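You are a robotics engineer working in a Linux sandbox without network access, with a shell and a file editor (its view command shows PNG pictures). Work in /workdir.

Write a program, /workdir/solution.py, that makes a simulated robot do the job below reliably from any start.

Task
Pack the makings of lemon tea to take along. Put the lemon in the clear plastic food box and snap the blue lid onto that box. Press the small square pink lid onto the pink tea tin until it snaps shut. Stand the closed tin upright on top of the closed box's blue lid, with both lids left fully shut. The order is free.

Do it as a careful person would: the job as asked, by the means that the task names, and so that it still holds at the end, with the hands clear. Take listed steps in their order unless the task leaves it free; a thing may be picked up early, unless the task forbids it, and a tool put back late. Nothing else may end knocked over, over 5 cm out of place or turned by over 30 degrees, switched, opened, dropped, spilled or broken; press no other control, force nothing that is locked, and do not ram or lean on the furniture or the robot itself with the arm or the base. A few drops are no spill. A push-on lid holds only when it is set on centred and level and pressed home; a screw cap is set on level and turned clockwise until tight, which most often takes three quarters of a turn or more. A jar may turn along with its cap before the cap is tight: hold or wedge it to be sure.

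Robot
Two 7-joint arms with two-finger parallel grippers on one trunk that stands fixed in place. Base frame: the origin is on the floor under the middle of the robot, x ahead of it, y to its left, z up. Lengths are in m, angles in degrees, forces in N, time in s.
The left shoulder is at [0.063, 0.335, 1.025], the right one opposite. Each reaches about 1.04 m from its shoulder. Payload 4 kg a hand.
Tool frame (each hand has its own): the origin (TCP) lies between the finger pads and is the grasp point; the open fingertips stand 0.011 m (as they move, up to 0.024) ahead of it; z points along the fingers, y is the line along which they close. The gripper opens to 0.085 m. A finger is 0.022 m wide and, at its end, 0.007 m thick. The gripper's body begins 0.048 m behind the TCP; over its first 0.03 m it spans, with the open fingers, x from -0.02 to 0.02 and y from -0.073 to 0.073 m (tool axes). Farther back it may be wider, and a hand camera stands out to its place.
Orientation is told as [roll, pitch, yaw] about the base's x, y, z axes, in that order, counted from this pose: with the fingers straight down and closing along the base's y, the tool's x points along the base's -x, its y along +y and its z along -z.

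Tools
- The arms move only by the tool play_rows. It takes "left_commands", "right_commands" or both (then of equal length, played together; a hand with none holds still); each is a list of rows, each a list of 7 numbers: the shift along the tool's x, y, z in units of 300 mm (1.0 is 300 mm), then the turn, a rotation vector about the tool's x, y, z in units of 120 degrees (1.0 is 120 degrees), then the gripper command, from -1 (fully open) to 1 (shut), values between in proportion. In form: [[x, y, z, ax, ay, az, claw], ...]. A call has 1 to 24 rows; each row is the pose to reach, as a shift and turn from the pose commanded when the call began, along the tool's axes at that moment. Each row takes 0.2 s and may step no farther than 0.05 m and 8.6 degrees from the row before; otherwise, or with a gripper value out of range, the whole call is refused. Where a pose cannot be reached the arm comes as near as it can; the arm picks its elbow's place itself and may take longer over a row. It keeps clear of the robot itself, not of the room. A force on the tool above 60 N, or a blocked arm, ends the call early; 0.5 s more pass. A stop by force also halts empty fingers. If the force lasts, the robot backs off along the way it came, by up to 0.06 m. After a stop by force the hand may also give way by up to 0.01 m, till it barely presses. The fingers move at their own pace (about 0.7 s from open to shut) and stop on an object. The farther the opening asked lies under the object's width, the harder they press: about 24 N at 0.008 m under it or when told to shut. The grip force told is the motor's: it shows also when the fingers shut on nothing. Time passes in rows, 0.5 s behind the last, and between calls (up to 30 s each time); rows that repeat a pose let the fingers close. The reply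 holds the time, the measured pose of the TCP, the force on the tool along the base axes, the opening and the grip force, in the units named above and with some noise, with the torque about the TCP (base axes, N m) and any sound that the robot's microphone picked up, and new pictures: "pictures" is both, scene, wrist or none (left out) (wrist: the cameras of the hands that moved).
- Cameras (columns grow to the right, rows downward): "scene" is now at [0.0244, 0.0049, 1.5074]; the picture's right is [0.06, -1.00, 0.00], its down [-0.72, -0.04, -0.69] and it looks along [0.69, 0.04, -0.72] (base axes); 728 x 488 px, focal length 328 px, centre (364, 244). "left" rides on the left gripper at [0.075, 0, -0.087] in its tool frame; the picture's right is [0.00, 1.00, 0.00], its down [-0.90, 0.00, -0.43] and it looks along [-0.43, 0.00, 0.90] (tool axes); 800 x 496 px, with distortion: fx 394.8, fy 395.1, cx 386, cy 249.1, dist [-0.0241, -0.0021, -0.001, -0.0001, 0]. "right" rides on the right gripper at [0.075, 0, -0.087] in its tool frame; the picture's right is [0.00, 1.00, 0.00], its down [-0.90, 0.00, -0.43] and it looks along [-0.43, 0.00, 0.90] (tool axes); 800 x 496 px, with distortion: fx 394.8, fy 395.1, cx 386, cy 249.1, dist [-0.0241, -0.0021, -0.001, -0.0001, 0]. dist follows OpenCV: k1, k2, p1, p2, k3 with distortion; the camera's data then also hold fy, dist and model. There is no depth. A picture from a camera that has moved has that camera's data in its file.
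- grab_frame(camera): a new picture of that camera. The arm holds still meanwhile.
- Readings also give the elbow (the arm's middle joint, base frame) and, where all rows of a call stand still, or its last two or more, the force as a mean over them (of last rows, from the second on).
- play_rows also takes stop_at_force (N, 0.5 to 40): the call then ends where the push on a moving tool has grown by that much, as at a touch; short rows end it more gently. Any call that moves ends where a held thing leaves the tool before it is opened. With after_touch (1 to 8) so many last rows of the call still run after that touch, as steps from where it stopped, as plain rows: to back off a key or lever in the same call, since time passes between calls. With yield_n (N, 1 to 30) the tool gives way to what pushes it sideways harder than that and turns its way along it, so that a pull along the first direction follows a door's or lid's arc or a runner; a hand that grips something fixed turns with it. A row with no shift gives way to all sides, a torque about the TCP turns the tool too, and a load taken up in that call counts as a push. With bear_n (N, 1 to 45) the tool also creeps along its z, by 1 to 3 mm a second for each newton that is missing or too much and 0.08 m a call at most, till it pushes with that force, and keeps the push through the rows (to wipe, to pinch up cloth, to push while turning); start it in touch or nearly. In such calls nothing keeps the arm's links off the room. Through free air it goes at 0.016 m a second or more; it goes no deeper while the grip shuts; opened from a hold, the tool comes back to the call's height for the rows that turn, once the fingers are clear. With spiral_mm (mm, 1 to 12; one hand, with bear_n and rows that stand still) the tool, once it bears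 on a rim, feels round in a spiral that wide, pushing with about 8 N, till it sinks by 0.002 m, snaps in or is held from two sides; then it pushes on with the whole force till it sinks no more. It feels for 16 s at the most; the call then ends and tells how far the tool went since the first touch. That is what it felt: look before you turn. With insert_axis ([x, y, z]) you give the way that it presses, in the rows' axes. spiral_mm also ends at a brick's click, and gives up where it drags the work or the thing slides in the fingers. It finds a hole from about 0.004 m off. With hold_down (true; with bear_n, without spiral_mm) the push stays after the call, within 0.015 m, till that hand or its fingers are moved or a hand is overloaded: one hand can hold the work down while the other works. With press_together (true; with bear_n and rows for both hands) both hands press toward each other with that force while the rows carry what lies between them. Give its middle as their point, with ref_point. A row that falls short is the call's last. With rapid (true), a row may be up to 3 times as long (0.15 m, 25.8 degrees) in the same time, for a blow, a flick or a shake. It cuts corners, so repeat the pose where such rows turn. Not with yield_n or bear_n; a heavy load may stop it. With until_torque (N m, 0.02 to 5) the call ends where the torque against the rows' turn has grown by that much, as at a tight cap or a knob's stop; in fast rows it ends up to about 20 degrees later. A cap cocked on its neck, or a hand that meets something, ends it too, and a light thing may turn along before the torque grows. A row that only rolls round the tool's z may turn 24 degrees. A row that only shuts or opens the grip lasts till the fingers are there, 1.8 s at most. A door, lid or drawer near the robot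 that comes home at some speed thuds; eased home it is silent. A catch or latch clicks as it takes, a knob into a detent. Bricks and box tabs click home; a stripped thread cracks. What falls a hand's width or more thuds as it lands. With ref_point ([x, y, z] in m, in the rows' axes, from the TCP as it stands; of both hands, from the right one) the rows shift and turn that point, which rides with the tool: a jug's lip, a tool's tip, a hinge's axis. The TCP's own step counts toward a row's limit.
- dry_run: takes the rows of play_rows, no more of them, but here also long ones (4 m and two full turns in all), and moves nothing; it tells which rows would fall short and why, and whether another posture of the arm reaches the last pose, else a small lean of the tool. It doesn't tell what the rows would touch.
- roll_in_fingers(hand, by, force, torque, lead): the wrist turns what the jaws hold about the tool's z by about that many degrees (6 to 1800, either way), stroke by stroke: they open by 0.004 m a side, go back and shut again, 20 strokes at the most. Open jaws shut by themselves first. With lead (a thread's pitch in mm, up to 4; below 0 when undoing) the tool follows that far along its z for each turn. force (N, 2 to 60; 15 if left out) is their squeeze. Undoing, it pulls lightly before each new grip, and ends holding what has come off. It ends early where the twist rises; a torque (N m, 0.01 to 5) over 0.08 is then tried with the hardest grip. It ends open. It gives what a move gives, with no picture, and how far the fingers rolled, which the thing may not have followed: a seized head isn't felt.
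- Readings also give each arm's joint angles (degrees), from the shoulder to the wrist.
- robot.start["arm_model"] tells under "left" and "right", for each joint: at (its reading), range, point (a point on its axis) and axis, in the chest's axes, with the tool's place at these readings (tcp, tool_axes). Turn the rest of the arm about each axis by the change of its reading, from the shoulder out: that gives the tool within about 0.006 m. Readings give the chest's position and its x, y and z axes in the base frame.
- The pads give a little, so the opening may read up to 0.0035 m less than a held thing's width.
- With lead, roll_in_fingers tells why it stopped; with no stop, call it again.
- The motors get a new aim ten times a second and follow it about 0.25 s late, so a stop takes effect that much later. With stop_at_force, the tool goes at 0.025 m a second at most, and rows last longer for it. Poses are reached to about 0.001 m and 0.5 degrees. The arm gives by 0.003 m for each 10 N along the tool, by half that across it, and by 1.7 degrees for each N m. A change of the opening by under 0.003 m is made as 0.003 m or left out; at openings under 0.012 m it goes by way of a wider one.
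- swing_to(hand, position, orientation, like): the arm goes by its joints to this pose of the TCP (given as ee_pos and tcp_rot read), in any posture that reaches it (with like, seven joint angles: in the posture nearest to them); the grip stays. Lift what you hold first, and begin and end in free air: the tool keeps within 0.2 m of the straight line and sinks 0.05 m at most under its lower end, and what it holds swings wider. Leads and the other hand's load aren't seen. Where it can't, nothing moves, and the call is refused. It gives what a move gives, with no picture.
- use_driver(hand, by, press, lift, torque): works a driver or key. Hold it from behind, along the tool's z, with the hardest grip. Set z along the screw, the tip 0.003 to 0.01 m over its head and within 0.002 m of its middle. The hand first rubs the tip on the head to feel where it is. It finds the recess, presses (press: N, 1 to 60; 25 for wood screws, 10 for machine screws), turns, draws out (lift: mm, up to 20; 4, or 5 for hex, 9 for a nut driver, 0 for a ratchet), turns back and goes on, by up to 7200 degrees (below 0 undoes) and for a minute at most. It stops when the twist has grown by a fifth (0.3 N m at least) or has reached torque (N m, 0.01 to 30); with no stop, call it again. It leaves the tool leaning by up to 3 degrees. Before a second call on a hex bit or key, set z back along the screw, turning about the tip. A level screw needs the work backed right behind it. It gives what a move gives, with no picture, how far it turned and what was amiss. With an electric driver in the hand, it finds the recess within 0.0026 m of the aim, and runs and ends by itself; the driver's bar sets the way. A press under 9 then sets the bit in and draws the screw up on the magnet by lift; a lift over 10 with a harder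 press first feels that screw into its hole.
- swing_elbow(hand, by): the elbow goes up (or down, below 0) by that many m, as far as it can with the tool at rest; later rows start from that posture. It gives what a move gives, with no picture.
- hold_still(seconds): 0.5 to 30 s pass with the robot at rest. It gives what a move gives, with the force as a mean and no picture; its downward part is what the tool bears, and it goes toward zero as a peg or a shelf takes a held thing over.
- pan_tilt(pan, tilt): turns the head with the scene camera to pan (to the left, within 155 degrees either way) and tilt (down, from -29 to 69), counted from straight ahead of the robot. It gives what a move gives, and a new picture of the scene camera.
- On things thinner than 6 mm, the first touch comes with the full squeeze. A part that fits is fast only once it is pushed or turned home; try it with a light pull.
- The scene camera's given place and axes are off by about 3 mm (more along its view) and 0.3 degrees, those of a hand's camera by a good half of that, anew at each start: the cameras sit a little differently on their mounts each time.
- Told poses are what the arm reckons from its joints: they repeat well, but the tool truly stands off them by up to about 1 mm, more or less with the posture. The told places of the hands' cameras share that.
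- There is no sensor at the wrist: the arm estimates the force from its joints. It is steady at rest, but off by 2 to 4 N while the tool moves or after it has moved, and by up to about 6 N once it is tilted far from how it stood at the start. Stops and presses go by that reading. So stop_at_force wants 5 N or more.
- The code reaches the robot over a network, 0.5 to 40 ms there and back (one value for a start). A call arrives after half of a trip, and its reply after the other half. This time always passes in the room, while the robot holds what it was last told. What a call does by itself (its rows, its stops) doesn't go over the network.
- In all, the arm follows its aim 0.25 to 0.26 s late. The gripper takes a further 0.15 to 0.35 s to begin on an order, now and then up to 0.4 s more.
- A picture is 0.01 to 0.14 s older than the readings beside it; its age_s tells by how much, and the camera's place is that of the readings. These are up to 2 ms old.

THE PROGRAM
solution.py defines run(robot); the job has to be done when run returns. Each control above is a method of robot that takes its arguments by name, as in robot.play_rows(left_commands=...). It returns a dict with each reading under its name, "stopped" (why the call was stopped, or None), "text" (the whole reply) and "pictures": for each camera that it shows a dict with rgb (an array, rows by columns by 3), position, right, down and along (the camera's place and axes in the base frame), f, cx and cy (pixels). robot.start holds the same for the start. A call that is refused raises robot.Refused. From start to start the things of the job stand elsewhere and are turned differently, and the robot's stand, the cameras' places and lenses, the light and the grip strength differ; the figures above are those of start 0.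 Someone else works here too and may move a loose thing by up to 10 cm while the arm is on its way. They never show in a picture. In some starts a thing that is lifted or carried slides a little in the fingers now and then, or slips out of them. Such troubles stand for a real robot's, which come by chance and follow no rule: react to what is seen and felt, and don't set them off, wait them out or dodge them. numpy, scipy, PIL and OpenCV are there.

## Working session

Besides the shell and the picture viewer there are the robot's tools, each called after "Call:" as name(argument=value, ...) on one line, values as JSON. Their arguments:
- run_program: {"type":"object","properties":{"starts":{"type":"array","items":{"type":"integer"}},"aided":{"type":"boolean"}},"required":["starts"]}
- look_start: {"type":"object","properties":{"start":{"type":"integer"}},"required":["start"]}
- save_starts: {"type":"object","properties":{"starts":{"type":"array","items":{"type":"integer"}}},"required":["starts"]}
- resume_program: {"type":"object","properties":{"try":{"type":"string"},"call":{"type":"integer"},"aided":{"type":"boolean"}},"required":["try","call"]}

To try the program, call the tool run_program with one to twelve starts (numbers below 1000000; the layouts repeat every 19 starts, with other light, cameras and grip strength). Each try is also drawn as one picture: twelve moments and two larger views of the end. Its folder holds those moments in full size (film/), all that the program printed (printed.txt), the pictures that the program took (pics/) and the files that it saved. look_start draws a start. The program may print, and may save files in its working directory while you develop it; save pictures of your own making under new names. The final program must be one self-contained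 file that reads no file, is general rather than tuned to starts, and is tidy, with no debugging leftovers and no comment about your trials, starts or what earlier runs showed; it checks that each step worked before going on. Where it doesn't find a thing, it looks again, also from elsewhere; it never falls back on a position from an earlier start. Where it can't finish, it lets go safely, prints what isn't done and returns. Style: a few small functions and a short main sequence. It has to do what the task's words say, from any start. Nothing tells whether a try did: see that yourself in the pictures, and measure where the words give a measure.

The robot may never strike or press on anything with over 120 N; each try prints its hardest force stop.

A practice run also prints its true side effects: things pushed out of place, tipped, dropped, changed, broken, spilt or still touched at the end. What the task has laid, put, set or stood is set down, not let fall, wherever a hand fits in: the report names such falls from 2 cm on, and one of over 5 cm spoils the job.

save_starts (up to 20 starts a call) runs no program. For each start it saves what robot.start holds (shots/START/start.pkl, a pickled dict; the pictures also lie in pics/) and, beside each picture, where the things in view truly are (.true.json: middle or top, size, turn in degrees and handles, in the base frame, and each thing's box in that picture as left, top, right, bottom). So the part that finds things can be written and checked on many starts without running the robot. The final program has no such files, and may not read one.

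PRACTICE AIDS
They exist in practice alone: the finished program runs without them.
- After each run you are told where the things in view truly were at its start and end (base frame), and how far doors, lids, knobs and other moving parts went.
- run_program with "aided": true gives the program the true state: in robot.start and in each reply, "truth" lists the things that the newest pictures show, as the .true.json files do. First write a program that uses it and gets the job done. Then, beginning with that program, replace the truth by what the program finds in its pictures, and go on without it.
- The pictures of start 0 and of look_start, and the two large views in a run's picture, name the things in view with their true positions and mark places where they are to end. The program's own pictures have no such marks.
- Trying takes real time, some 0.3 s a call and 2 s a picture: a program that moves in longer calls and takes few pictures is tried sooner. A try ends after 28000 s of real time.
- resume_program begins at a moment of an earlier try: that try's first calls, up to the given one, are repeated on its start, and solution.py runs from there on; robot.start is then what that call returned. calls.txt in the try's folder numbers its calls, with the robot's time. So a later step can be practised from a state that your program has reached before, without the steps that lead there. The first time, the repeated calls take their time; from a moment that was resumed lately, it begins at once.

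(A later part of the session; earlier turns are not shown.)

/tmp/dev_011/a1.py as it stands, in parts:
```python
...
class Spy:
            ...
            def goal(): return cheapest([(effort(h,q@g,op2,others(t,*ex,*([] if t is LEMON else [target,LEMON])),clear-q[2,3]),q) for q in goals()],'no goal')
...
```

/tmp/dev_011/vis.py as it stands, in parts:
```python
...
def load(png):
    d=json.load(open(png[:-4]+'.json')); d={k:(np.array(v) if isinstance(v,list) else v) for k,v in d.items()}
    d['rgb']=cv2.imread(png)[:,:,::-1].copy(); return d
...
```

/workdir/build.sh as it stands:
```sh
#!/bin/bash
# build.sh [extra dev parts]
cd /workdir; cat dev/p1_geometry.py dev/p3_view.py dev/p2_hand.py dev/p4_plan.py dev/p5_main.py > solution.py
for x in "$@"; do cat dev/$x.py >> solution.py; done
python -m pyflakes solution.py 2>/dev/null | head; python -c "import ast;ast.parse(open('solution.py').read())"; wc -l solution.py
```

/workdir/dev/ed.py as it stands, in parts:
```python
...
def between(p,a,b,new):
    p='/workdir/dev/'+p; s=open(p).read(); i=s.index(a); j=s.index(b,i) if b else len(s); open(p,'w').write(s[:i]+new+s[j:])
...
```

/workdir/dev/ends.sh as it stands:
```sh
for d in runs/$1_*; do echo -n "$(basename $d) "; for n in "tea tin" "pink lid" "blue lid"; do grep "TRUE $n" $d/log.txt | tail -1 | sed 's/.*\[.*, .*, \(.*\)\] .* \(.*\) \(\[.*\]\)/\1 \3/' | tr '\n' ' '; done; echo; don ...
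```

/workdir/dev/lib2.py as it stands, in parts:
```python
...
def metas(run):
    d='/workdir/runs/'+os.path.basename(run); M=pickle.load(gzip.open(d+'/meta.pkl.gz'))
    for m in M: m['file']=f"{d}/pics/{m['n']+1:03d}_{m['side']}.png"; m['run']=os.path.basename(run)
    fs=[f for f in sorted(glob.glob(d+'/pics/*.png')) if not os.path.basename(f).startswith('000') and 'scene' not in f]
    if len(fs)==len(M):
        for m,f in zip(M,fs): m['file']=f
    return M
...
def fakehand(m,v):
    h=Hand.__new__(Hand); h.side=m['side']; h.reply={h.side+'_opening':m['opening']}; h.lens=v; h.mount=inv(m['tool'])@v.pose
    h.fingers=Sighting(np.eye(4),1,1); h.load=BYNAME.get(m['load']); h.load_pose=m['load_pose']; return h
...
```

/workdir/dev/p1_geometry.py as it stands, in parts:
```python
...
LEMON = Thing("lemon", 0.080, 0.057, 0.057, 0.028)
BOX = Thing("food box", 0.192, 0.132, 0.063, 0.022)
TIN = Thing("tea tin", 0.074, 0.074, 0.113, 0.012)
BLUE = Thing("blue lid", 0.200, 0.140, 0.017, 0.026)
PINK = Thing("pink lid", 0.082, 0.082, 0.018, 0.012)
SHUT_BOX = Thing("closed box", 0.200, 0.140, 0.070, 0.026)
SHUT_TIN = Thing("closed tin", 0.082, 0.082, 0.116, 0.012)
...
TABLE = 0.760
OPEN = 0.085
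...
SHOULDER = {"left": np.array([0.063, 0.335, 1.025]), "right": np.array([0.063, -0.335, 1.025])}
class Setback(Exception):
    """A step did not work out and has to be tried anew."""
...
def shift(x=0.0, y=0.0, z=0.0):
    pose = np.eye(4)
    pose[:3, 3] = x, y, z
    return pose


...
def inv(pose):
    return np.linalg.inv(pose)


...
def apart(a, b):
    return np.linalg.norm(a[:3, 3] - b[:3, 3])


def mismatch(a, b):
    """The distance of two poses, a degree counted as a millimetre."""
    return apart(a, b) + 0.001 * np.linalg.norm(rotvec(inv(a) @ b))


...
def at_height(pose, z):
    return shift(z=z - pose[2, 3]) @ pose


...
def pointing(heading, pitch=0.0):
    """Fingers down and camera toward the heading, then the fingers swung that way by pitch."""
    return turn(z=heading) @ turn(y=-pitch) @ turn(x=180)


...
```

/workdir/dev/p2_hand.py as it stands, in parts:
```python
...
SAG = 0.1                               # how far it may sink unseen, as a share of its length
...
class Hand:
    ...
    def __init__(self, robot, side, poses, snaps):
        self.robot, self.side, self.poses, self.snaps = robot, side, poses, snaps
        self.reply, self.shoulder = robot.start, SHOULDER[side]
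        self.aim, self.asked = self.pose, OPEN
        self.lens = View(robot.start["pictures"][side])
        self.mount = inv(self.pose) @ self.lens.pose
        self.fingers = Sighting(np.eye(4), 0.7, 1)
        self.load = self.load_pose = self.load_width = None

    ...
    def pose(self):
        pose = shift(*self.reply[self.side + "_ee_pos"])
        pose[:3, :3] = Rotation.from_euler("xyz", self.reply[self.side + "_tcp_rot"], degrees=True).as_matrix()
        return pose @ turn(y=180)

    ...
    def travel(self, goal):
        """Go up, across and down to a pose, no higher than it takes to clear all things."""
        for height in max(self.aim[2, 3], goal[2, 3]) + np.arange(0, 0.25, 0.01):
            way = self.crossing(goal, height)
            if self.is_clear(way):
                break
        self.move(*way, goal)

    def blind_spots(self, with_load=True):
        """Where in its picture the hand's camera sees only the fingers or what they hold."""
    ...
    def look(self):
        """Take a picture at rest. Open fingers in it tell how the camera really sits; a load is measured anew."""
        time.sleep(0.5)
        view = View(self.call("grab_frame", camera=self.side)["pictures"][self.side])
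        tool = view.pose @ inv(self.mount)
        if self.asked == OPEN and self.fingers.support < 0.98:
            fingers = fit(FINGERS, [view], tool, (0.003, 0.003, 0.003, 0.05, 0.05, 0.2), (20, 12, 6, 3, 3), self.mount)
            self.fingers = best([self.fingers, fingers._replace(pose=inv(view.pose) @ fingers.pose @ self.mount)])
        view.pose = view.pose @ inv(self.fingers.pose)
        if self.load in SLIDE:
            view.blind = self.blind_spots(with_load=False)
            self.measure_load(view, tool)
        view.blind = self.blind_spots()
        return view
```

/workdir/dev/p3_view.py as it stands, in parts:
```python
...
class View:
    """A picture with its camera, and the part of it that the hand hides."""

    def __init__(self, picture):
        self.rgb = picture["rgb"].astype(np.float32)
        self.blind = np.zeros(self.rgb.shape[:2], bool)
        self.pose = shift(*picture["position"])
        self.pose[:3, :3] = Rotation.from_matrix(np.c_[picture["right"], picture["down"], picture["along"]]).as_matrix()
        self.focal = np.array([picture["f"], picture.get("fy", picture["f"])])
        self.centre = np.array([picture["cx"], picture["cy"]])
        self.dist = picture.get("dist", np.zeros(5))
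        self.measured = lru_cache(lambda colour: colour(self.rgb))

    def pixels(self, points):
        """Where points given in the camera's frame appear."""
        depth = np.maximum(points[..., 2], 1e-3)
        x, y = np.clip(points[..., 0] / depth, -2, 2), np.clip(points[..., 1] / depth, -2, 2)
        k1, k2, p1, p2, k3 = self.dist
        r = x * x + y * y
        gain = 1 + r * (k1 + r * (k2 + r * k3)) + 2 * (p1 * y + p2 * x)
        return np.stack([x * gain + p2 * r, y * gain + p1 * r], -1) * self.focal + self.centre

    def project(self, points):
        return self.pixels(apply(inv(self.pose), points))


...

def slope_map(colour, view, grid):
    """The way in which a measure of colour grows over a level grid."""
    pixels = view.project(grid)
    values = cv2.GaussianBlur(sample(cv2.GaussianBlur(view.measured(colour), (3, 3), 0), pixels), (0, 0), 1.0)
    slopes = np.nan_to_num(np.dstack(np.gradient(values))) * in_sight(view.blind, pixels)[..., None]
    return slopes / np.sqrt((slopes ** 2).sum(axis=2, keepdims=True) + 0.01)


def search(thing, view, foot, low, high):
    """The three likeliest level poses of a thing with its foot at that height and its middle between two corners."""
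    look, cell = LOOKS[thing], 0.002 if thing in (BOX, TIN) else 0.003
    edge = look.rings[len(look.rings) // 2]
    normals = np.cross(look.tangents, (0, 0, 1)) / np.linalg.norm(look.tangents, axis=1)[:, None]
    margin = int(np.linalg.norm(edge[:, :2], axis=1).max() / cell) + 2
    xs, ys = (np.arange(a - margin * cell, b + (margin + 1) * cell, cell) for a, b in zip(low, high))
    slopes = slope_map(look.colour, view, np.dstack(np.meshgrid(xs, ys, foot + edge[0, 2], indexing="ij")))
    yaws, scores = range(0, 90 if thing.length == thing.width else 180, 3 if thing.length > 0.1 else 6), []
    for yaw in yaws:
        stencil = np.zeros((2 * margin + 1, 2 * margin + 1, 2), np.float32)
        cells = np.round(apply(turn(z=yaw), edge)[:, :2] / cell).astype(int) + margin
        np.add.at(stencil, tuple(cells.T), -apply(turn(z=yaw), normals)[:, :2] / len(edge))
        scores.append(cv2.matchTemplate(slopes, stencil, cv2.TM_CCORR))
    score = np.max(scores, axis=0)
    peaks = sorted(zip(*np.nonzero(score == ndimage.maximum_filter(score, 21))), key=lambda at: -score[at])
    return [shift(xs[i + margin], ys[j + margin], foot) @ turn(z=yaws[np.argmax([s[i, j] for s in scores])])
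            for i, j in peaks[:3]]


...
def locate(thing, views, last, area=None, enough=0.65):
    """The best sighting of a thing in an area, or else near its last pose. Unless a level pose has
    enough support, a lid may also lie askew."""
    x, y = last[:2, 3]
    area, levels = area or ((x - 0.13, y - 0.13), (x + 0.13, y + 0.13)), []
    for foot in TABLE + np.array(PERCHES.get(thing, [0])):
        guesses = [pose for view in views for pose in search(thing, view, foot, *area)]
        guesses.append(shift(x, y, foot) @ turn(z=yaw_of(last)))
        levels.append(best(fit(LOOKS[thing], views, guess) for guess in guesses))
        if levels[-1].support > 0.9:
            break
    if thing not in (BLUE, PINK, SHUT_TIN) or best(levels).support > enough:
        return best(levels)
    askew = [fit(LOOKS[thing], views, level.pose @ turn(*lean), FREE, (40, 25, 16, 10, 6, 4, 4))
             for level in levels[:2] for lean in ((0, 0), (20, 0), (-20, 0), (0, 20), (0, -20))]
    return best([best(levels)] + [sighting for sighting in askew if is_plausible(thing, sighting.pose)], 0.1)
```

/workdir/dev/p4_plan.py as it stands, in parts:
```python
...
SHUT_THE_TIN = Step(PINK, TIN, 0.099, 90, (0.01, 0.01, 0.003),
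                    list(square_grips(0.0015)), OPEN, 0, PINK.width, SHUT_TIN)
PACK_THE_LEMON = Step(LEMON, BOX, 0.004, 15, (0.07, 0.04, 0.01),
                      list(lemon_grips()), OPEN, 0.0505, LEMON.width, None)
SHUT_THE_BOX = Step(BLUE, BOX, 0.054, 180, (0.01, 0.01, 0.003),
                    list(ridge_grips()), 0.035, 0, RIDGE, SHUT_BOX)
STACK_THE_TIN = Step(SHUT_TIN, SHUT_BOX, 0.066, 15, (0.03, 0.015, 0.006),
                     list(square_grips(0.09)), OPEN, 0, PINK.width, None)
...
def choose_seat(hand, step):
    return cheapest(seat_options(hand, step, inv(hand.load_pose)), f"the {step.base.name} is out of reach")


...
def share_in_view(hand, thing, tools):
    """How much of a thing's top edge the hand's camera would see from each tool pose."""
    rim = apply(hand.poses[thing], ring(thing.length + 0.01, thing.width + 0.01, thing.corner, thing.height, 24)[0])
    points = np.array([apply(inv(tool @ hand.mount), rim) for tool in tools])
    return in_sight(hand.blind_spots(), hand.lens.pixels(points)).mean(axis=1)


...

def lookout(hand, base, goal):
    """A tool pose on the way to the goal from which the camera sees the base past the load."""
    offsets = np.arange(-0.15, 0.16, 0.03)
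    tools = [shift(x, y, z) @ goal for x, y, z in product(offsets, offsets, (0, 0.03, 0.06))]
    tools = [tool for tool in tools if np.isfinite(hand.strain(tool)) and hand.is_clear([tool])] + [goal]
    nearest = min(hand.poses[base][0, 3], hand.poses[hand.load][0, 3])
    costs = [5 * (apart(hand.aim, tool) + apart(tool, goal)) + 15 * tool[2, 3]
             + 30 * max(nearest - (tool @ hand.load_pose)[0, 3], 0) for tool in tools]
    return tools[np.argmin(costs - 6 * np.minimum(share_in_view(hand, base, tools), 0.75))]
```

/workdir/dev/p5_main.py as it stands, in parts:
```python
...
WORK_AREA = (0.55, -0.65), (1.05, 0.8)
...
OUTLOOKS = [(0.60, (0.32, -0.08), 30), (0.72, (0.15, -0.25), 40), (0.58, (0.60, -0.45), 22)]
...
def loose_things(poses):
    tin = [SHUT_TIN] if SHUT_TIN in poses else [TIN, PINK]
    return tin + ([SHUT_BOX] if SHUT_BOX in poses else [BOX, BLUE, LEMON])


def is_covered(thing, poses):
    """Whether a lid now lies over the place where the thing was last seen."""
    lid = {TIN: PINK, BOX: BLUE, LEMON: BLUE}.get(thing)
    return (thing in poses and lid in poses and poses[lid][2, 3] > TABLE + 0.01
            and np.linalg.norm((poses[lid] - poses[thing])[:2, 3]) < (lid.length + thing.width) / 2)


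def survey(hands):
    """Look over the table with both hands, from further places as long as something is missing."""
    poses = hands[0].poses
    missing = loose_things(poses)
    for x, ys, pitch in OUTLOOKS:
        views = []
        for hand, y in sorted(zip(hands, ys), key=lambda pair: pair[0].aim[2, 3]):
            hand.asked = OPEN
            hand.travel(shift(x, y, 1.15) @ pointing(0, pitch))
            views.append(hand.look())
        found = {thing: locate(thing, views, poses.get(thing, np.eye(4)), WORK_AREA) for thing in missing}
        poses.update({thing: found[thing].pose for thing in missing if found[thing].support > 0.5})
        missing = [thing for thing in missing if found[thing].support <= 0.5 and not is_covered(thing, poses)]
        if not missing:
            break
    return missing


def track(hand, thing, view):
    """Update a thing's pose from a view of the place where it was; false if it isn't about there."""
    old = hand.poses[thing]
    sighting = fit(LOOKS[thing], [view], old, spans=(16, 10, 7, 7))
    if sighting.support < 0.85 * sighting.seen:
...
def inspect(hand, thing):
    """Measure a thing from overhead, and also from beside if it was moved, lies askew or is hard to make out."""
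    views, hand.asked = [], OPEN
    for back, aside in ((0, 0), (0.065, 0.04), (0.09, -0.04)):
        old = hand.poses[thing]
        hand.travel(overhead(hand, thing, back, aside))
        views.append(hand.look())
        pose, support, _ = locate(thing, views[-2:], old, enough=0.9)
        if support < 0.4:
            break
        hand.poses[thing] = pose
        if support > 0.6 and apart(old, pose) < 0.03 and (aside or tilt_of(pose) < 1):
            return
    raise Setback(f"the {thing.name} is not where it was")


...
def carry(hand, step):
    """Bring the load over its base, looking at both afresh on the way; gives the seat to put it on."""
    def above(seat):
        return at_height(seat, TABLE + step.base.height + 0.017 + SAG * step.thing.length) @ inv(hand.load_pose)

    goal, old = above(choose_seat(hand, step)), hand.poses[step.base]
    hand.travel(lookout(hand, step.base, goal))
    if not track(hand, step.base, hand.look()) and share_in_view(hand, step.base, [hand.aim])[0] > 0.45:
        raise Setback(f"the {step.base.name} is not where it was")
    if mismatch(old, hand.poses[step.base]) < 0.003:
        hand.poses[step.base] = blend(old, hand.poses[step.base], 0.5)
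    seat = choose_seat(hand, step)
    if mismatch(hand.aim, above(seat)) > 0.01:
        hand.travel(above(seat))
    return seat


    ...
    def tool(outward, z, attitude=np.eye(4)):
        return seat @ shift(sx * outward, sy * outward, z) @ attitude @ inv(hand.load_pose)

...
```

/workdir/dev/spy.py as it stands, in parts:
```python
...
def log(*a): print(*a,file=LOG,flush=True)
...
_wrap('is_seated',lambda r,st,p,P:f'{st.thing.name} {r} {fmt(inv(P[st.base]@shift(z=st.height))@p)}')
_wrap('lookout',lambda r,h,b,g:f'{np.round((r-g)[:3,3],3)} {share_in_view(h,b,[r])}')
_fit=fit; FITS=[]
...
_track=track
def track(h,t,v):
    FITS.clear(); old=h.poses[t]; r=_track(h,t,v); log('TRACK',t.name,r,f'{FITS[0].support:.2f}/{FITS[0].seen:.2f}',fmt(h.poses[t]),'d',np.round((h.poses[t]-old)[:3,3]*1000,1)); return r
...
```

```bash
cd /workdir && python - <<'E'
from dev.ed import *
sub(Vw,'''    """A picture with its camera, and the part of it that the hand hides."""

    def __init__(self, picture):
        self.rgb = picture["rgb"].astype(np.float32)
''','''    """A picture with its camera, the part of it that the hand hides, and how far ahead the table begins."""

    def __init__(self, picture):
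        self.rgb, self.edge = picture["rgb"].astype(np.float32), 0.0
''')
sub(Vw,'''def slope_map(colour, view, grid):
    """The way in which a measure of colour grows over a level grid."""
    pixels = view.project(grid)
''','''def slope_map(colour, view, xs, ys, z):
    """The way in which a measure of colour grows over a level grid."""
    pixels = view.project(np.dstack(np.meshgrid(xs, ys, z, indexing="ij")))
''')
sub(Vw,'''slope_map(look.colour, view, np.dstack(np.meshgrid(xs, ys, foot + edge[0, 2], indexing="ij")))''','slope_map(look.colour, view, xs, ys, foot + edge[0, 2])')
sub(Vw,'''def search(thing''','''def table_edge(view):
    """How far ahead the table begins in a view from high up. The floor before it could pass for clear plastic."""
    xs, ys = np.arange(0.45, 0.75, 0.004), view.pose[1, 3] + np.arange(-0.5, 0.5, 0.004)
    return xs[slope_map(haze, view, xs, ys, TABLE)[..., 0].sum(axis=1).argmin()]


def search(thing''')
sub(Vw,'''    area, levels = area or ((x - 0.13, y - 0.13), (x + 0.13, y + 0.13)), []
''','''    near = max(x - 0.13, views[0].edge + thing.width / 3)
    area, levels = area or ((near, y - 0.13), (max(x, near) + 0.13, y + 0.13)), []
''')
sub(H,'''        self.load = self.load_pose = self.load_width = None''','''        self.edge = self.load = self.load_pose = self.load_width = None''')
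sub(H,'''        view.blind = self.blind_spots()
        return view''','''        view.blind = self.blind_spots()
        view.edge = self.edge = self.edge or table_edge(view)
        return view''')
sub(M,'old, enough=0.9)','old, enough=0.65 if thing is SHUT_TIN else 0.9)')
between(M,'def survey(hands):','def track(','''def survey(hands):
    """Look over the table with both hands, from further places while a thing is unclear; gives the missing ones."""
    poses = hands[0].poses
    unclear = loose_things(poses)
    support = dict.fromkeys(unclear, 0)
    for x, ys, pitch in OUTLOOKS:
        views = []
        for hand, y in sorted(zip(hands, ys), key=lambda pair: pair[0].aim[2, 3]):
            hand.asked = OPEN
            hand.travel(shift(x, y, 1.15) @ pointing(0, pitch))
            views.append(hand.look())
        for thing in unclear:
            sighting = locate(thing, views, poses.get(thing, np.eye(4)), WORK_AREA)
            if sighting.support > max(support[thing], 0.65 if is_covered(thing, poses) else 0.5):
                poses[thing], support[thing], _ = sighting
        unclear = [thing for thing in unclear if support[thing] < 0.65 and not is_covered(thing, poses)]
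        if not unclear:
            break
    return [thing for thing in unclear if not support[thing]]


''')
sub(M,'''[TIN, PINK]
    return tin + ([SHUT_BOX] if SHUT_BOX in poses else [BOX, BLUE, LEMON])''','''[PINK, TIN]
    return tin + ([SHUT_BOX] if SHUT_BOX in poses else [BLUE, BOX, LEMON])''')
between(M,'    goal, old = above(choose_seat','    if mismatch(old, hand.poses[step.base]) < 0.003','''    for rise, care in ((0, 1), (0.04, 3), (0.08, 6)):
        old = hand.poses[step.base]
        hand.travel(lookout(hand, step.base, shift(z=rise) @ above(choose_seat(hand, step)), care))
        if track(hand, step.base, hand.look()) and mismatch(old, hand.poses[step.base]) < 0.012:
            break
    else:
        raise Setback(f"the {step.base.name} is not where it was")
''')
sub(M,'''"""Bring the load over its base, looking at both afresh on the way; gives the seat to put it on."""''','''"""Bring the load over its base, looking on the way until two sightings of it agree; gives the seat."""''')
sub(P,'''def lookout(hand, base, goal):
    """A tool pose on the way to the goal from which the camera sees the base past the load."""''','''def lookout(hand, base, goal, care):
    """A tool pose from which the camera sees the base past the load; more care allows a longer way to the goal."""''')
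sub(P,'costs - 6 * np.minimum','costs - 6 * care * np.minimum')
sub('spy.py',"lambda r,h,b,g:","lambda r,h,b,g,c:")
E
cat > dev/t_look.py <<'E'
from dev.lib2 import *
import collections,re
steps={s.thing:s for s in (SHUT_THE_TIN,PACK_THE_LEMON,SHUT_THE_BOX,STACK_THE_TIN)}
out=collections.defaultdict(list); E=[]
for d in sorted(glob.glob('/workdir/runs/02[089]_*')):
    M=metas(d); prev=None
    first={s:[m for m in M if m['side']==s][0] for s in SHOULDER}
    lid=M[2]['poses']['blue lid'][0,3]
    E+=[table_edge(V(m))-lid for m in first.values()]
    for m in M:
        if m['load'] and not prev:
            v=V(m); h=fakehand(m,v); h.shoulder=SHOULDER[h.side]; h.aim=m['tool']; h.asked=0; h.poses={BYNAME[k]:p for k,p in m['poses'].items()}
            st=steps[h.load]; goal=at_height(choose_seat(h,st),TABLE+st.base.height+.017+SAG*st.thing.length)@inv(h.load_pose)
            r=[share_in_view(h,st.base,[h.aim])[0]]
            for rise,care in ((.04,3),(.08,6)):
                t=lookout(h,st.base,shift(z=rise)@goal,care); r+=[share_in_view(h,st.base,[t])[0],apart(t,h.aim),(t@h.load_pose)[0,3]-lid+.145]; h.aim=t
            out[h.load.name].append(r)
        prev=m['load']
print('edge',np.round(np.percentile(E,[0,10,50,90,100]),3)*1000)
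for k,v in out.items(): print(k,len(v)); print(np.percentile(v,[0,20,50,100],axis=0))
E
python dev/t_look.py
```

```text
edge [-154. -152. -147. -144. -141.]
pink lid 36
[[0.67 0.71 0.01 0.04 0.75 0.03 0.04]
 [0.71 0.75 0.04 0.08 0.75 0.04 0.08]
 [0.79 0.79 0.04 0.14 0.79 0.04 0.14]
 [0.88 1.   0.19 0.22 1.   0.06 0.22]]
lemon 36
[[0.58 0.67 0.04 0.08 0.71 0.01 0.05]
 [0.62 0.67 0.05 0.08 0.75 0.03 0.08]
 [0.67 0.71 0.06 0.11 0.75 0.06 0.11]
 [0.79 0.79 0.13 0.19 0.79 0.1  0.17]]
blue lid 35
[[ 0.21  0.54  0.01 -0.01  0.58  0.01 -0.07]
 [ 0.42  0.62  0.05  0.04  0.67  0.01  0.02]
 [ 0.5   0.71  0.1   0.11  0.75  0.04  0.11]
 [ 0.75  0.79  0.18  0.21  0.92  0.09  0.21]]
closed tin 35
[[0.17 0.67 0.04 0.04 0.71 0.01 0.02]
 [0.38 0.71 0.04 0.08 0.75 0.04 0.05]
 [0.71 0.75 0.05 0.11 0.75 0.05 0.09]
 [0.79 0.83 0.17 0.19 0.79 0.07 0.19]]
```

```bash
cd /workdir && python - <<'E'
from dev.ed import *
sub(P,'costs - 6 * care * np.minimum','costs - 6 * np.minimum')
sub(P,'[5 * (apart(hand.aim, tool) + apart(tool, goal)) + 15 * tool[2, 3]','[5 * (apart(hand.aim, tool) + apart(tool, goal) + 3 * tool[2, 3]) / care')
E
python dev/t_look.py
cat > dev/x_relook.py <<'E'


# ================= force all three looks while carrying
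_t3=track; CNT=[0]
def track(h,t,v):
    r=_t3(h,t,v)
    if not h.load: return r
    CNT[0]+=1
    return r and CNT[0]%3==0
E
./build.sh spy x_relook
```

```text
edge [-154. -152. -147. -144. -141.]
pink lid 36
[[0.67 0.71 0.01 0.04 0.67 0.03 0.04]
 [0.71 0.75 0.04 0.08 0.75 0.04 0.08]
 [0.79 0.79 0.04 0.14 0.79 0.04 0.14]
 [0.88 1.   0.19 0.22 1.   0.26 0.22]]
lemon 36
[[0.58 0.58 0.04 0.08 0.58 0.01 0.08]
 [0.62 0.67 0.05 0.08 0.71 0.03 0.08]
 [0.67 0.71 0.05 0.11 0.75 0.05 0.13]
 [0.79 0.79 0.18 0.2  0.79 0.12 0.17]]
blue lid 35
[[0.21 0.33 0.01 0.05 0.38 0.01 0.05]
 [0.42 0.53 0.04 0.08 0.58 0.01 0.08]
 [0.5  0.62 0.08 0.13 0.67 0.02 0.13]
 [0.75 0.79 0.17 0.21 0.92 0.1  0.21]]
closed tin 35
[[0.17 0.67 0.04 0.06 0.62 0.01 0.06]
 [0.38 0.71 0.04 0.08 0.67 0.04 0.08]
 [0.71 0.75 0.05 0.11 0.75 0.04 0.1 ]
 [0.79 0.83 0.25 0.19 0.79 0.08 0.19]]
1009 solution.py
```

Call:
run_program(starts=[311,315,328,347,318,302,303,305,316,317], aided=true)

```text
start 311: the program ran to its end; ended at 245 s after 130 calls; force stops 0; side effects: none; picture: runs/030_start311/film.png
truly, at the start (base frame, m): lemon middle [0.812, 0.35, 0.788], turned -105.0 degrees; food box top [0.677, -0.073, 0.764], turned -71.0 degrees; food box middle [0.677, -0.073, 0.791], turned -71.0 degrees; tea tin middle [0.825, 0.074, 0.816], turned -7.0 degrees; lid middle [0.72, -0.3, 0.768], turned -90.0 degrees
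truly, at the end (base frame, m): food box middle [0.679, -0.07, 0.791], turned -71.0 degrees; tea tin middle [0.68, -0.069, 0.882], turned -26.0 degrees; lid middle [0.679, -0.07, 0.821], turned -71.0 degrees
Done: the tin is shut
Done: the lemon is in the box
Done: the box is shut
Done: the tin stands on the box

start 315: the program ran to its end; ended at 259 s after 133 calls; force stops 0; side effects: none; picture: runs/030_start315/film.png
truly, at the start (base frame, m): lemon middle [0.804, 0.531, 0.788], turned -65.0 degrees; food box top [0.677, 0.043, 0.764], turned -94.0 degrees; food box middle [0.677, 0.043, 0.791], turned -94.0 degrees; tea tin middle [0.715, 0.222, 0.816], turned 96.0 degrees; lid middle [0.72, -0.25, 0.768], turned -90.0 degrees
truly, at the end (base frame, m): food box middle [0.678, 0.047, 0.791], turned -93.0 degrees; tea tin middle [0.677, 0.047, 0.882], turned 72.0 degrees; lid middle [0.678, 0.047, 0.821], turned -93.0 degrees
Setback: the blue lid slipped out of the fingers
Done: the tin is shut
Done: the lemon is in the box
Done: the box is shut
Done: the tin stands on the box

start 328: the program ran to its end; ended at 247 s after 128 calls; force stops 0; side effects: none; picture: runs/030_start328/film.png
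truly, at the start (base frame, m): lemon middle [0.835, 0.46, 0.788], turned 133.0 degrees; food box top [0.658, -0.077, 0.764], turned -90.0 degrees; food box middle [0.658, -0.077, 0.791], turned -90.0 degrees; tea tin middle [0.806, 0.146, 0.816], turned -147.0 degrees; lid middle [0.72, -0.3, 0.768], turned -90.0 degrees
truly, at the end (base frame, m): food box middle [0.66, -0.075, 0.791], turned -90.0 degrees; tea tin middle [0.659, -0.074, 0.882], turned -120.0 degrees; lid middle [0.66, -0.075, 0.821], turned -90.0 degrees
Done: the tin is shut
Done: the lemon is in the box
Done: the box is shut
Done: the tin stands on the box

start 347: the program ran to its end; ended at 252 s after 131 calls; force stops 0; side effects: none; picture: runs/030_start347/film.png
truly, at the start (base frame, m): lemon middle [0.835, 0.46, 0.788], turned 133.0 degrees; food box top [0.658, -0.077, 0.764], turned -90.0 degrees; food box middle [0.658, -0.077, 0.791], turned -90.0 degrees; tea tin middle [0.806, 0.146, 0.816], turned -147.0 degrees; lid middle [0.72, -0.3, 0.768], turned -90.0 degrees
truly, at the end (base frame, m): food box middle [0.66, -0.074, 0.791], turned -90.0 degrees; tea tin middle [0.661, -0.073, 0.882], turned -120.0 degrees; lid middle [0.66, -0.074, 0.821], turned -90.0 degrees
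Done: the tin is shut
Done: the lemon is in the box
Done: the box is shut
Done: the tin stands on the box

start 318: the program ran to its end; ended at 255 s after 130 calls; force stops 0; side effects: none; picture: runs/030_start318/film.png
truly, at the start (base frame, m): lemon middle [0.786, 0.355, 0.788], turned -82.0 degrees; food box top [0.686, -0.02, 0.764], turned 39.0 degrees; food box middle [0.686, -0.02, 0.791], turned 39.0 degrees; tea tin middle [0.649, 0.194, 0.816], turned -101.0 degrees; lid middle [0.67, -0.3, 0.768], turned -90.0 degrees
truly, at the end (base frame, m): food box middle [0.689, -0.02, 0.791], turned 39.0 degrees; tea tin middle [0.69, -0.02, 0.882], turned -126.0 degrees; lid middle [0.689, -0.02, 0.821], turned -141.0 degrees
Done: the tin is shut
Done: the lemon is in the box
Done: the box is shut
Done: the tin stands on the box

start 302: the program ran to its end; ended at 251 s after 130 calls; force stops 0; side effects: none; picture: runs/030_start302/film.png
truly, at the start (base frame, m): lemon middle [0.791, 0.45, 0.788], turned 134.0 degrees; food box top [0.657, -0.023, 0.764], turned -178.0 degrees; food box middle [0.657, -0.023, 0.791], turned -178.0 degrees; tea tin middle [0.653, 0.111, 0.816], turned 85.0 degrees; lid middle [0.72, -0.3, 0.768], turned -90.0 degrees
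truly, at the end (base frame, m): food box middle [0.66, -0.023, 0.791], turned -178.0 degrees; tea tin middle [0.662, -0.022, 0.882], turned 61.0 degrees; lid middle [0.66, -0.023, 0.821], turned 2.0 degrees
Setback: the pink lid slipped out of the fingers
Done: the tin is shut
Done: the lemon is in the box
Done: the box is shut
Done: the tin stands on the box

start 303: the program ran to its end; ended at 246 s after 129 calls; force stops 0; side effects: none; picture: runs/030_start303/film.png
truly, at the start (base frame, m): lemon middle [0.66, 0.448, 0.788], turned -97.0 degrees; food box top [0.658, 0.021, 0.764], turned 5.0 degrees; food box middle [0.658, 0.021, 0.791], turned 5.0 degrees; tea tin middle [0.774, 0.194, 0.816], turned -136.0 degrees; lid middle [0.72, -0.3, 0.768], turned -90.0 degrees; lid middle [0.7, 0.3, 0.769], turned -90.0 degrees
truly, at the end (base frame, m): food box middle [0.659, 0.023, 0.791], turned 4.0 degrees; tea tin middle [0.659, 0.021, 0.882], turned -116.0 degrees; lid middle [0.659, 0.023, 0.821], turned 4.0 degrees
Done: the tin is shut
Done: the lemon is in the box
Done: the box is shut
Done: the tin stands on the box

start 305: the program ran to its end; ended at 263 s after 141 calls; force stops 0; side effects: none; picture: runs/030_start305/film.png
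truly, at the start (base frame, m): lemon middle [0.825, 0.49, 0.788], turned -120.0 degrees; food box top [0.659, 0.016, 0.764], turned 30.0 degrees; food box middle [0.659, 0.016, 0.791], turned 30.0 degrees; tea tin middle [0.731, 0.216, 0.816], turned 148.0 degrees; lid middle [0.72, -0.25, 0.768], turned -90.0 degrees
truly, at the end (base frame, m): food box middle [0.659, 0.018, 0.791], turned 30.0 degrees; tea tin middle [0.661, 0.017, 0.882], turned 150.0 degrees; lid middle [0.659, 0.018, 0.821], turned -150.0 degrees
Done: the tin is shut
Done: the lemon is in the box
Done: the box is shut
Done: the tin stands on the box

start 316: the program ran to its end; ended at 308 s after 163 calls; force stops 0; side effects: none; picture: runs/030_start316/film.png
truly, at the start (base frame, m): lemon middle [0.808, 0.132, 0.788], turned -157.0 degrees; food box top [0.728, -0.115, 0.764], turned -69.0 degrees; food box middle [0.728, -0.115, 0.791], turned -69.0 degrees; tea tin middle [0.616, 0.067, 0.816], turned -48.0 degrees; lid middle [0.72, -0.35, 0.768], turned -90.0 degrees; lid middle [0.7, 0.25, 0.769], turned -90.0 degrees
truly, at the end (base frame, m): food box middle [0.729, -0.114, 0.791], turned -69.0 degrees; tea tin middle [0.73, -0.115, 0.882], turned -68.0 degrees; lid middle [0.729, -0.114, 0.821], turned -69.0 degrees
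Setback: the pink lid slipped out of the fingers
Setback: the blue lid slipped out of the fingers
Done: the tin is shut
Done: the lemon is in the box
Done: the box is shut
Done: the tin stands on the box

start 317: the program ran to its end; ended at 249 s after 129 calls; force stops 0; side effects: none; picture: runs/030_start317/film.png
truly, at the start (base frame, m): lemon middle [0.759, 0.445, 0.788], turned -88.0 degrees; food box top [0.675, -0.117, 0.764], turned 19.0 degrees; food box middle [0.675, -0.117, 0.791], turned 19.0 degrees; tea tin middle [0.707, 0.068, 0.816], turned -72.0 degrees; lid middle [0.72, -0.35, 0.768], turned -90.0 degrees
truly, at the end (base frame, m): food box middle [0.676, -0.114, 0.791], turned 19.0 degrees; tea tin middle [0.676, -0.114, 0.882], turned -71.0 degrees; lid middle [0.676, -0.114, 0.821], turned 19.0 degrees
Done: the tin is shut
Done: the lemon is in the box
Done: the box is shut
Done: the tin stands on the box
```

```bash
cd /workdir && bash dev/ends.sh 030; python - <<'E'
import re,glob,numpy as np,collections
T=collections.defaultdict(list)
for f in sorted(glob.glob('runs/030*/log.txt')):
    carry=False;n=0
    for l in open(f):
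        if l.startswith('CHOOSE_GRIP'): load=l.split()[1]
        if l.startswith('LOOKOUT'): carry=True
        if l.startswith('SETBACK'): carry=False
        m=re.match(r'TRACK (.*) (True|False) ([\d.]+)/([\d.]+).* d \[(.*)\]',l)
        if m and carry: T[load,n%3].append((float(m[3]),float(m[4]),m[2],round(np.linalg.norm(np.array(m[5].split(),float)),1).item(),f[14:17])); carry=False; n+=1
for k,v in sorted(T.items()):
    print(k,len(v),'minseen',min(x[1] for x in v),'maxd',max(x[3] for x in v),sorted(v,key=lambda x:x[0]/max(x[1],.01))[:3])
E
grep -vE "^   e|grab_frame|^  [0-9]|FINGERS" runs/030_start305/log.txt | grep -B8 -A3 "IS_SEATED .* False .*tilt [1-9]" | cut -c1-170 | head -50
```

```text
10 0.882 [0.826, 0.939] 0.933 [0.924, 0.942] 0.821 [0.813, 0.83]  030_start347
('blue', 0) 11 minseen 0.0 maxd 1.7 [(0.0, 0.0, 'False', 0.0, '311'), (0.39, 0.61, 'True', 1.5, '328'), (0.4, 0.54, 'True', 0.9, '347')]
('blue', 1) 11 minseen 0.39 maxd 1.4 [(0.44, 0.65, 'True', 0.6, '328'), (0.48, 0.66, 'True', 0.5, '347'), (0.54, 0.66, 'True', 0.1, '303')]
('blue', 2) 11 minseen 0.39 maxd 0.4 [(0.44, 0.58, 'True', 0.1, '328'), (0.57, 0.68, 'True', 0.4, '347'), (0.39, 0.46, 'True', 0.2, '316')]
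('closed', 0) 10 minseen 0.61 maxd 3.5 [(0.61, 0.61, 'True', 1.4, '302'), (0.74, 0.74, 'True', 0.7, '303'), (0.71, 0.71, 'True', 1.2, '305')]
('closed', 1) 10 minseen 0.67 maxd 0.4 [(0.76, 0.76, 'True', 0.3, '302'), (0.72, 0.72, 'True', 0.4, '303'), (0.82, 0.82, 'True', 0.2, '305')]
('closed', 2) 10 minseen 0.64 maxd 0.5 [(0.76, 0.76, 'True', 0.1, '302'), (0.78, 0.78, 'True', 0.4, '303'), (0.79, 0.79, 'True', 0.3, '305')]
('lemon', 0) 10 minseen 0.6 maxd 2.9 [(0.27, 0.6, 'False', 0.0, '311'), (0.48, 0.67, 'True', 2.9, '315'), (0.48, 0.66, 'True', 1.6, '316')]
('lemon', 1) 10 minseen 0.6 maxd 1.1 [(0.52, 0.66, 'True', 0.2, '328'), (0.48, 0.6, 'True', 1.0, '311'), (0.61, 0.72, 'True', 0.3, '305')]
('lemon', 2) 10 minseen 0.69 maxd 1.7 [(0.49, 0.74, 'True', 1.2, '311'), (0.5, 0.69, 'True', 1.7, '316'), (0.57, 0.78, 'True', 0.5, '328')]
('pink', 0) 11 minseen 0.7 maxd 1.5 [(0.8, 1.0, 'True', 0.3, '347'), (0.83, 1.0, 'True', 0.5, '328'), (0.74, 0.81, 'True', 0.4, '311')]
('pink', 1) 11 minseen 0.73 maxd 2.3 [(0.83, 1.0, 'True', 0.2, '328'), (0.65, 0.76, 'True', 0.4, '316'), (0.79, 0.92, 'True', 0.2, '347')]
('pink', 2) 11 minseen 0.68 maxd 0.9 [(0.82, 1.0, 'True', 0.1, '311'), (0.83, 1.0, 'True', 0.3, '328'), (0.66, 0.76, 'True', 0.8, '347')]
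HELD blue lid 0.36/0.38 [ 0.  -0.1 -0.1] [ 0.2  0.  -0.1] [0.6571, 0.01, 0.8451] yaw 29.9 tilt 4.8
      TRUE lemon [0.668, 0.026, 0.792] 125.0 25 [0.747, 0.837]
      TRUE food box [0.66, 0.018, 0.791] 30.0 0 [0.76, 0.823]
      TRUE blue lid [0.661, 0.018, 0.829] -150.0 2 [0.818, 0.84]
      TRUE lemon [0.668, 0.026, 0.794] 126.0 25 [0.749, 0.839]
      TRUE blue lid [0.66, 0.018, 0.826] -150.0 3 [0.811, 0.841]
      TRUE lemon [0.668, 0.026, 0.792] 126.0 25 [0.747, 0.837]
HELD blue lid 0.37/0.38 [-0.7  0.1 -2.5] [ 0.8  1.6 -0. ] [0.6592, 0.0181, 0.8188] yaw 30.1 tilt 1.4
IS_SEATED blue lid False [0.0011, 0.002, 0.0048] yaw 0.1 tilt 1.4 (0.00s)
LOOKOUT [0.03 0.03 0.  ] [0.5] (0.10s)
      TRUE lemon [0.666, 0.025, 0.792] 126.0 25 [0.747, 0.837]
      TRUE food box [0.658, 0.017, 0.791] 30.0 0 [0.76, 0.823]
```

```bash
cd /workdir; grep -vE "^   e|grab_frame|FINGERS" runs/030_start305/log.txt | grep -B20 -A32 "IS_SEATED blue lid False .*tilt [1-9]" | cut -c1-200 | sed 's/ J \[.*//'
```

```text
  82 t167.7 r n3 [0.5779, -0.0017, 0.9777] [0.2, -0.8, 119.9] F [0.9, -0.2, -1.2] op 0.012
      TRUE blue lid [0.659, 0.045, 0.949] -150.0 1 [0.939, 0.958]
      TRUE blue lid [0.659, 0.045, 0.948] -150.0 1 [0.939, 0.958]
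HELD blue lid 0.36/0.37 [-0.1 -0.  -0.1] [-0.2  0.   0. ] [0.6583, 0.0459, 0.9403] yaw 30.0 tilt 0.1
TRACK food box True 0.48/0.48 [0.6592, 0.0159, 0.76] yaw 30.0 tilt 0.0 d [-0.2  0.3  0. ]
  84 t169.7 r n4 [0.5784, -0.0315, 0.8974] [0.2, -0.8, 119.9] F [0.4, -0.8, -0.4] op 0.012
      TRUE blue lid [0.659, 0.016, 0.868] -150.0 1 [0.859, 0.878]
  85 t171.0 r n4 [0.5764, -0.0404, 0.8776] [-2.7, -4.6, 120.1] F [0.7, 0.0, -0.1] op 0.012
      TRUE blue lid [0.657, 0.009, 0.853] -150.0 5 [0.835, 0.872]
      TRUE blue lid [0.657, 0.009, 0.853] -150.0 5 [0.834, 0.871]
HELD blue lid 0.36/0.38 [ 0.  -0.1 -0.1] [ 0.2  0.  -0.1] [0.6571, 0.01, 0.8451] yaw 29.9 tilt 4.8
  87 t175.9 r n19 [0.5797, -0.0291, 0.8586] [-0.2, -1.2, 120.0] F [-0.2, -2.9, 6.0] op 0.012
      TRUE lemon [0.668, 0.026, 0.792] 125.0 25 [0.747, 0.837]
      TRUE food box [0.66, 0.018, 0.791] 30.0 0 [0.76, 0.823]
      TRUE blue lid [0.661, 0.018, 0.829] -150.0 2 [0.818, 0.84]
  88 t177.4 r n8 [0.5793, -0.0298, 0.8579] [-0.3, -0.6, 120.1] F [0.7, -1.5, 0.5] op 0.012 stopped in row 5 (right hand): FORCE's line, as far along as the tool got
      TRUE lemon [0.668, 0.026, 0.794] 126.0 25 [0.749, 0.839]
      TRUE blue lid [0.66, 0.018, 0.826] -150.0 3 [0.811, 0.841]
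      TRUE lemon [0.668, 0.026, 0.792] 126.0 25 [0.747, 0.837]
HELD blue lid 0.37/0.38 [-0.7  0.1 -2.5] [ 0.8  1.6 -0. ] [0.6592, 0.0181, 0.8188] yaw 30.1 tilt 1.4
IS_SEATED blue lid False [0.0011, 0.002, 0.0048] yaw 0.1 tilt 1.4 (0.00s)
LOOKOUT [0.03 0.03 0.  ] [0.5] (0.10s)
  90 t180.1 r n4 [0.6075, -0.0021, 0.8963] [-0.8, 0.8, 120.0] F [1.5, -1.0, -0.8] op 0.012
      TRUE lemon [0.666, 0.025, 0.792] 126.0 25 [0.747, 0.837]
      TRUE food box [0.658, 0.017, 0.791] 30.0 0 [0.76, 0.823]
      TRUE blue lid [0.689, 0.045, 0.865] -150.0 2 [0.853, 0.877]
      TRUE blue lid [0.689, 0.045, 0.865] -150.0 2 [0.852, 0.877]
HELD blue lid 0.38/0.39 [-0.3 -0.  -0.9] [0.7 0.6 0. ] [0.688, 0.045, 0.857] yaw 30.0 tilt 1.3
TRACK food box True 0.43/0.48 [0.6578, 0.0164, 0.76] yaw 29.9 tilt 0.0 d [-1.4  0.6  0. ]
LOOKOUT [0.06 0.06 0.03] [0.66666667] (0.10s)
  92 t183.1 r n5 [0.6361, 0.029, 0.966] [-1.5, 1.5, 120.0] F [1.7, 0.2, -0.7] op 0.012
      TRUE blue lid [0.718, 0.076, 0.936] -150.0 1 [0.926, 0.946]
      TRUE blue lid [0.718, 0.076, 0.936] -150.0 1 [0.926, 0.947]
HELD blue lid 0.39/0.40 [-0.   0.  -0.2] [ 0.2  0.1 -0.1] [0.7172, 0.0759, 0.9276] yaw 29.9 tilt 0.9
TRACK food box True 0.61/0.63 [0.6574, 0.0168, 0.76] yaw 29.9 tilt 0.0 d [-0.4  0.4  0. ]
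LOOKOUT [0.06 0.06 0.  ] [0.66666667] (0.09s)
  94 t184.8 r n3 [0.6356, 0.0302, 0.9758] [-1.9, 1.7, 120.1] F [0.4, -1.0, 0.3] op 0.012
      TRUE blue lid [0.718, 0.077, 0.946] -150.0 1 [0.937, 0.956]
      TRUE blue lid [0.718, 0.077, 0.947] -150.0 1 [0.937, 0.956]
HELD blue lid 0.40/0.40 [ 0.  -0.  -0.1] [ 0.1  0.  -0. ] [0.7169, 0.0773, 0.938] yaw 29.9 tilt 0.7
TRACK food box True 0.61/0.63 [0.6577, 0.0169, 0.76] yaw 29.9 tilt 0.0 d [0.3 0.1 0. ]
  96 t187.2 r n6 [0.5761, -0.0309, 0.8977] [-2.0, 1.6, 120.0] F [0.0, -0.5, 0.5] op 0.012
      TRUE blue lid [0.658, 0.016, 0.868] -150.0 0 [0.859, 0.878]
  97 t188.5 r n4 [0.5743, -0.0395, 0.8761] [-4.5, -2.1, 120.0] F [-0.2, -0.9, -0.4] op 0.012
      TRUE blue lid [0.656, 0.009, 0.851] -150.0 4 [0.834, 0.868]
      TRUE blue lid [0.657, 0.01, 0.851] -150.0 4 [0.835, 0.868]
HELD blue lid 0.40/0.41 [-0.1  0.1 -0.3] [0.1 0.2 0.2] [0.6558, 0.0104, 0.8424] yaw 30.0 tilt 3.9
  99 t193.4 r n19 [0.5758, -0.0278, 0.8538] [-2.4, 1.7, 119.8] F [1.1, -0.7, -0.5] op 0.012
      TRUE lemon [0.667, 0.026, 0.792] 125.0 25 [0.747, 0.837]
      TRUE food box [0.658, 0.019, 0.791] 30.0 0 [0.76, 0.823]
      TRUE blue lid [0.658, 0.019, 0.825] -150.0 0 [0.816, 0.834]
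  100 t195.1 r n6 [0.5764, -0.0289, 0.8513] [-2.6, 1.8, 119.8] F [1.0, 0.1, 1.0] op 0.012 stopped in row 6 (right hand): FORCE's line, as far along as the tool got
      TRUE food box [0.659, 0.018, 0.791] 30.0 0 [0.76, 0.823]
```

```bash
cd /workdir && python - <<'E'
from dev.ed import *
sub(P,'costs - 6 * np.minimum(share_in_view(hand, base, tools), 0.75))','costs - 8 * np.sqrt(np.minimum(share_in_view(hand, base, tools), 0.75)))')
E
./build.sh spy
```

```text
1000 solution.py
```

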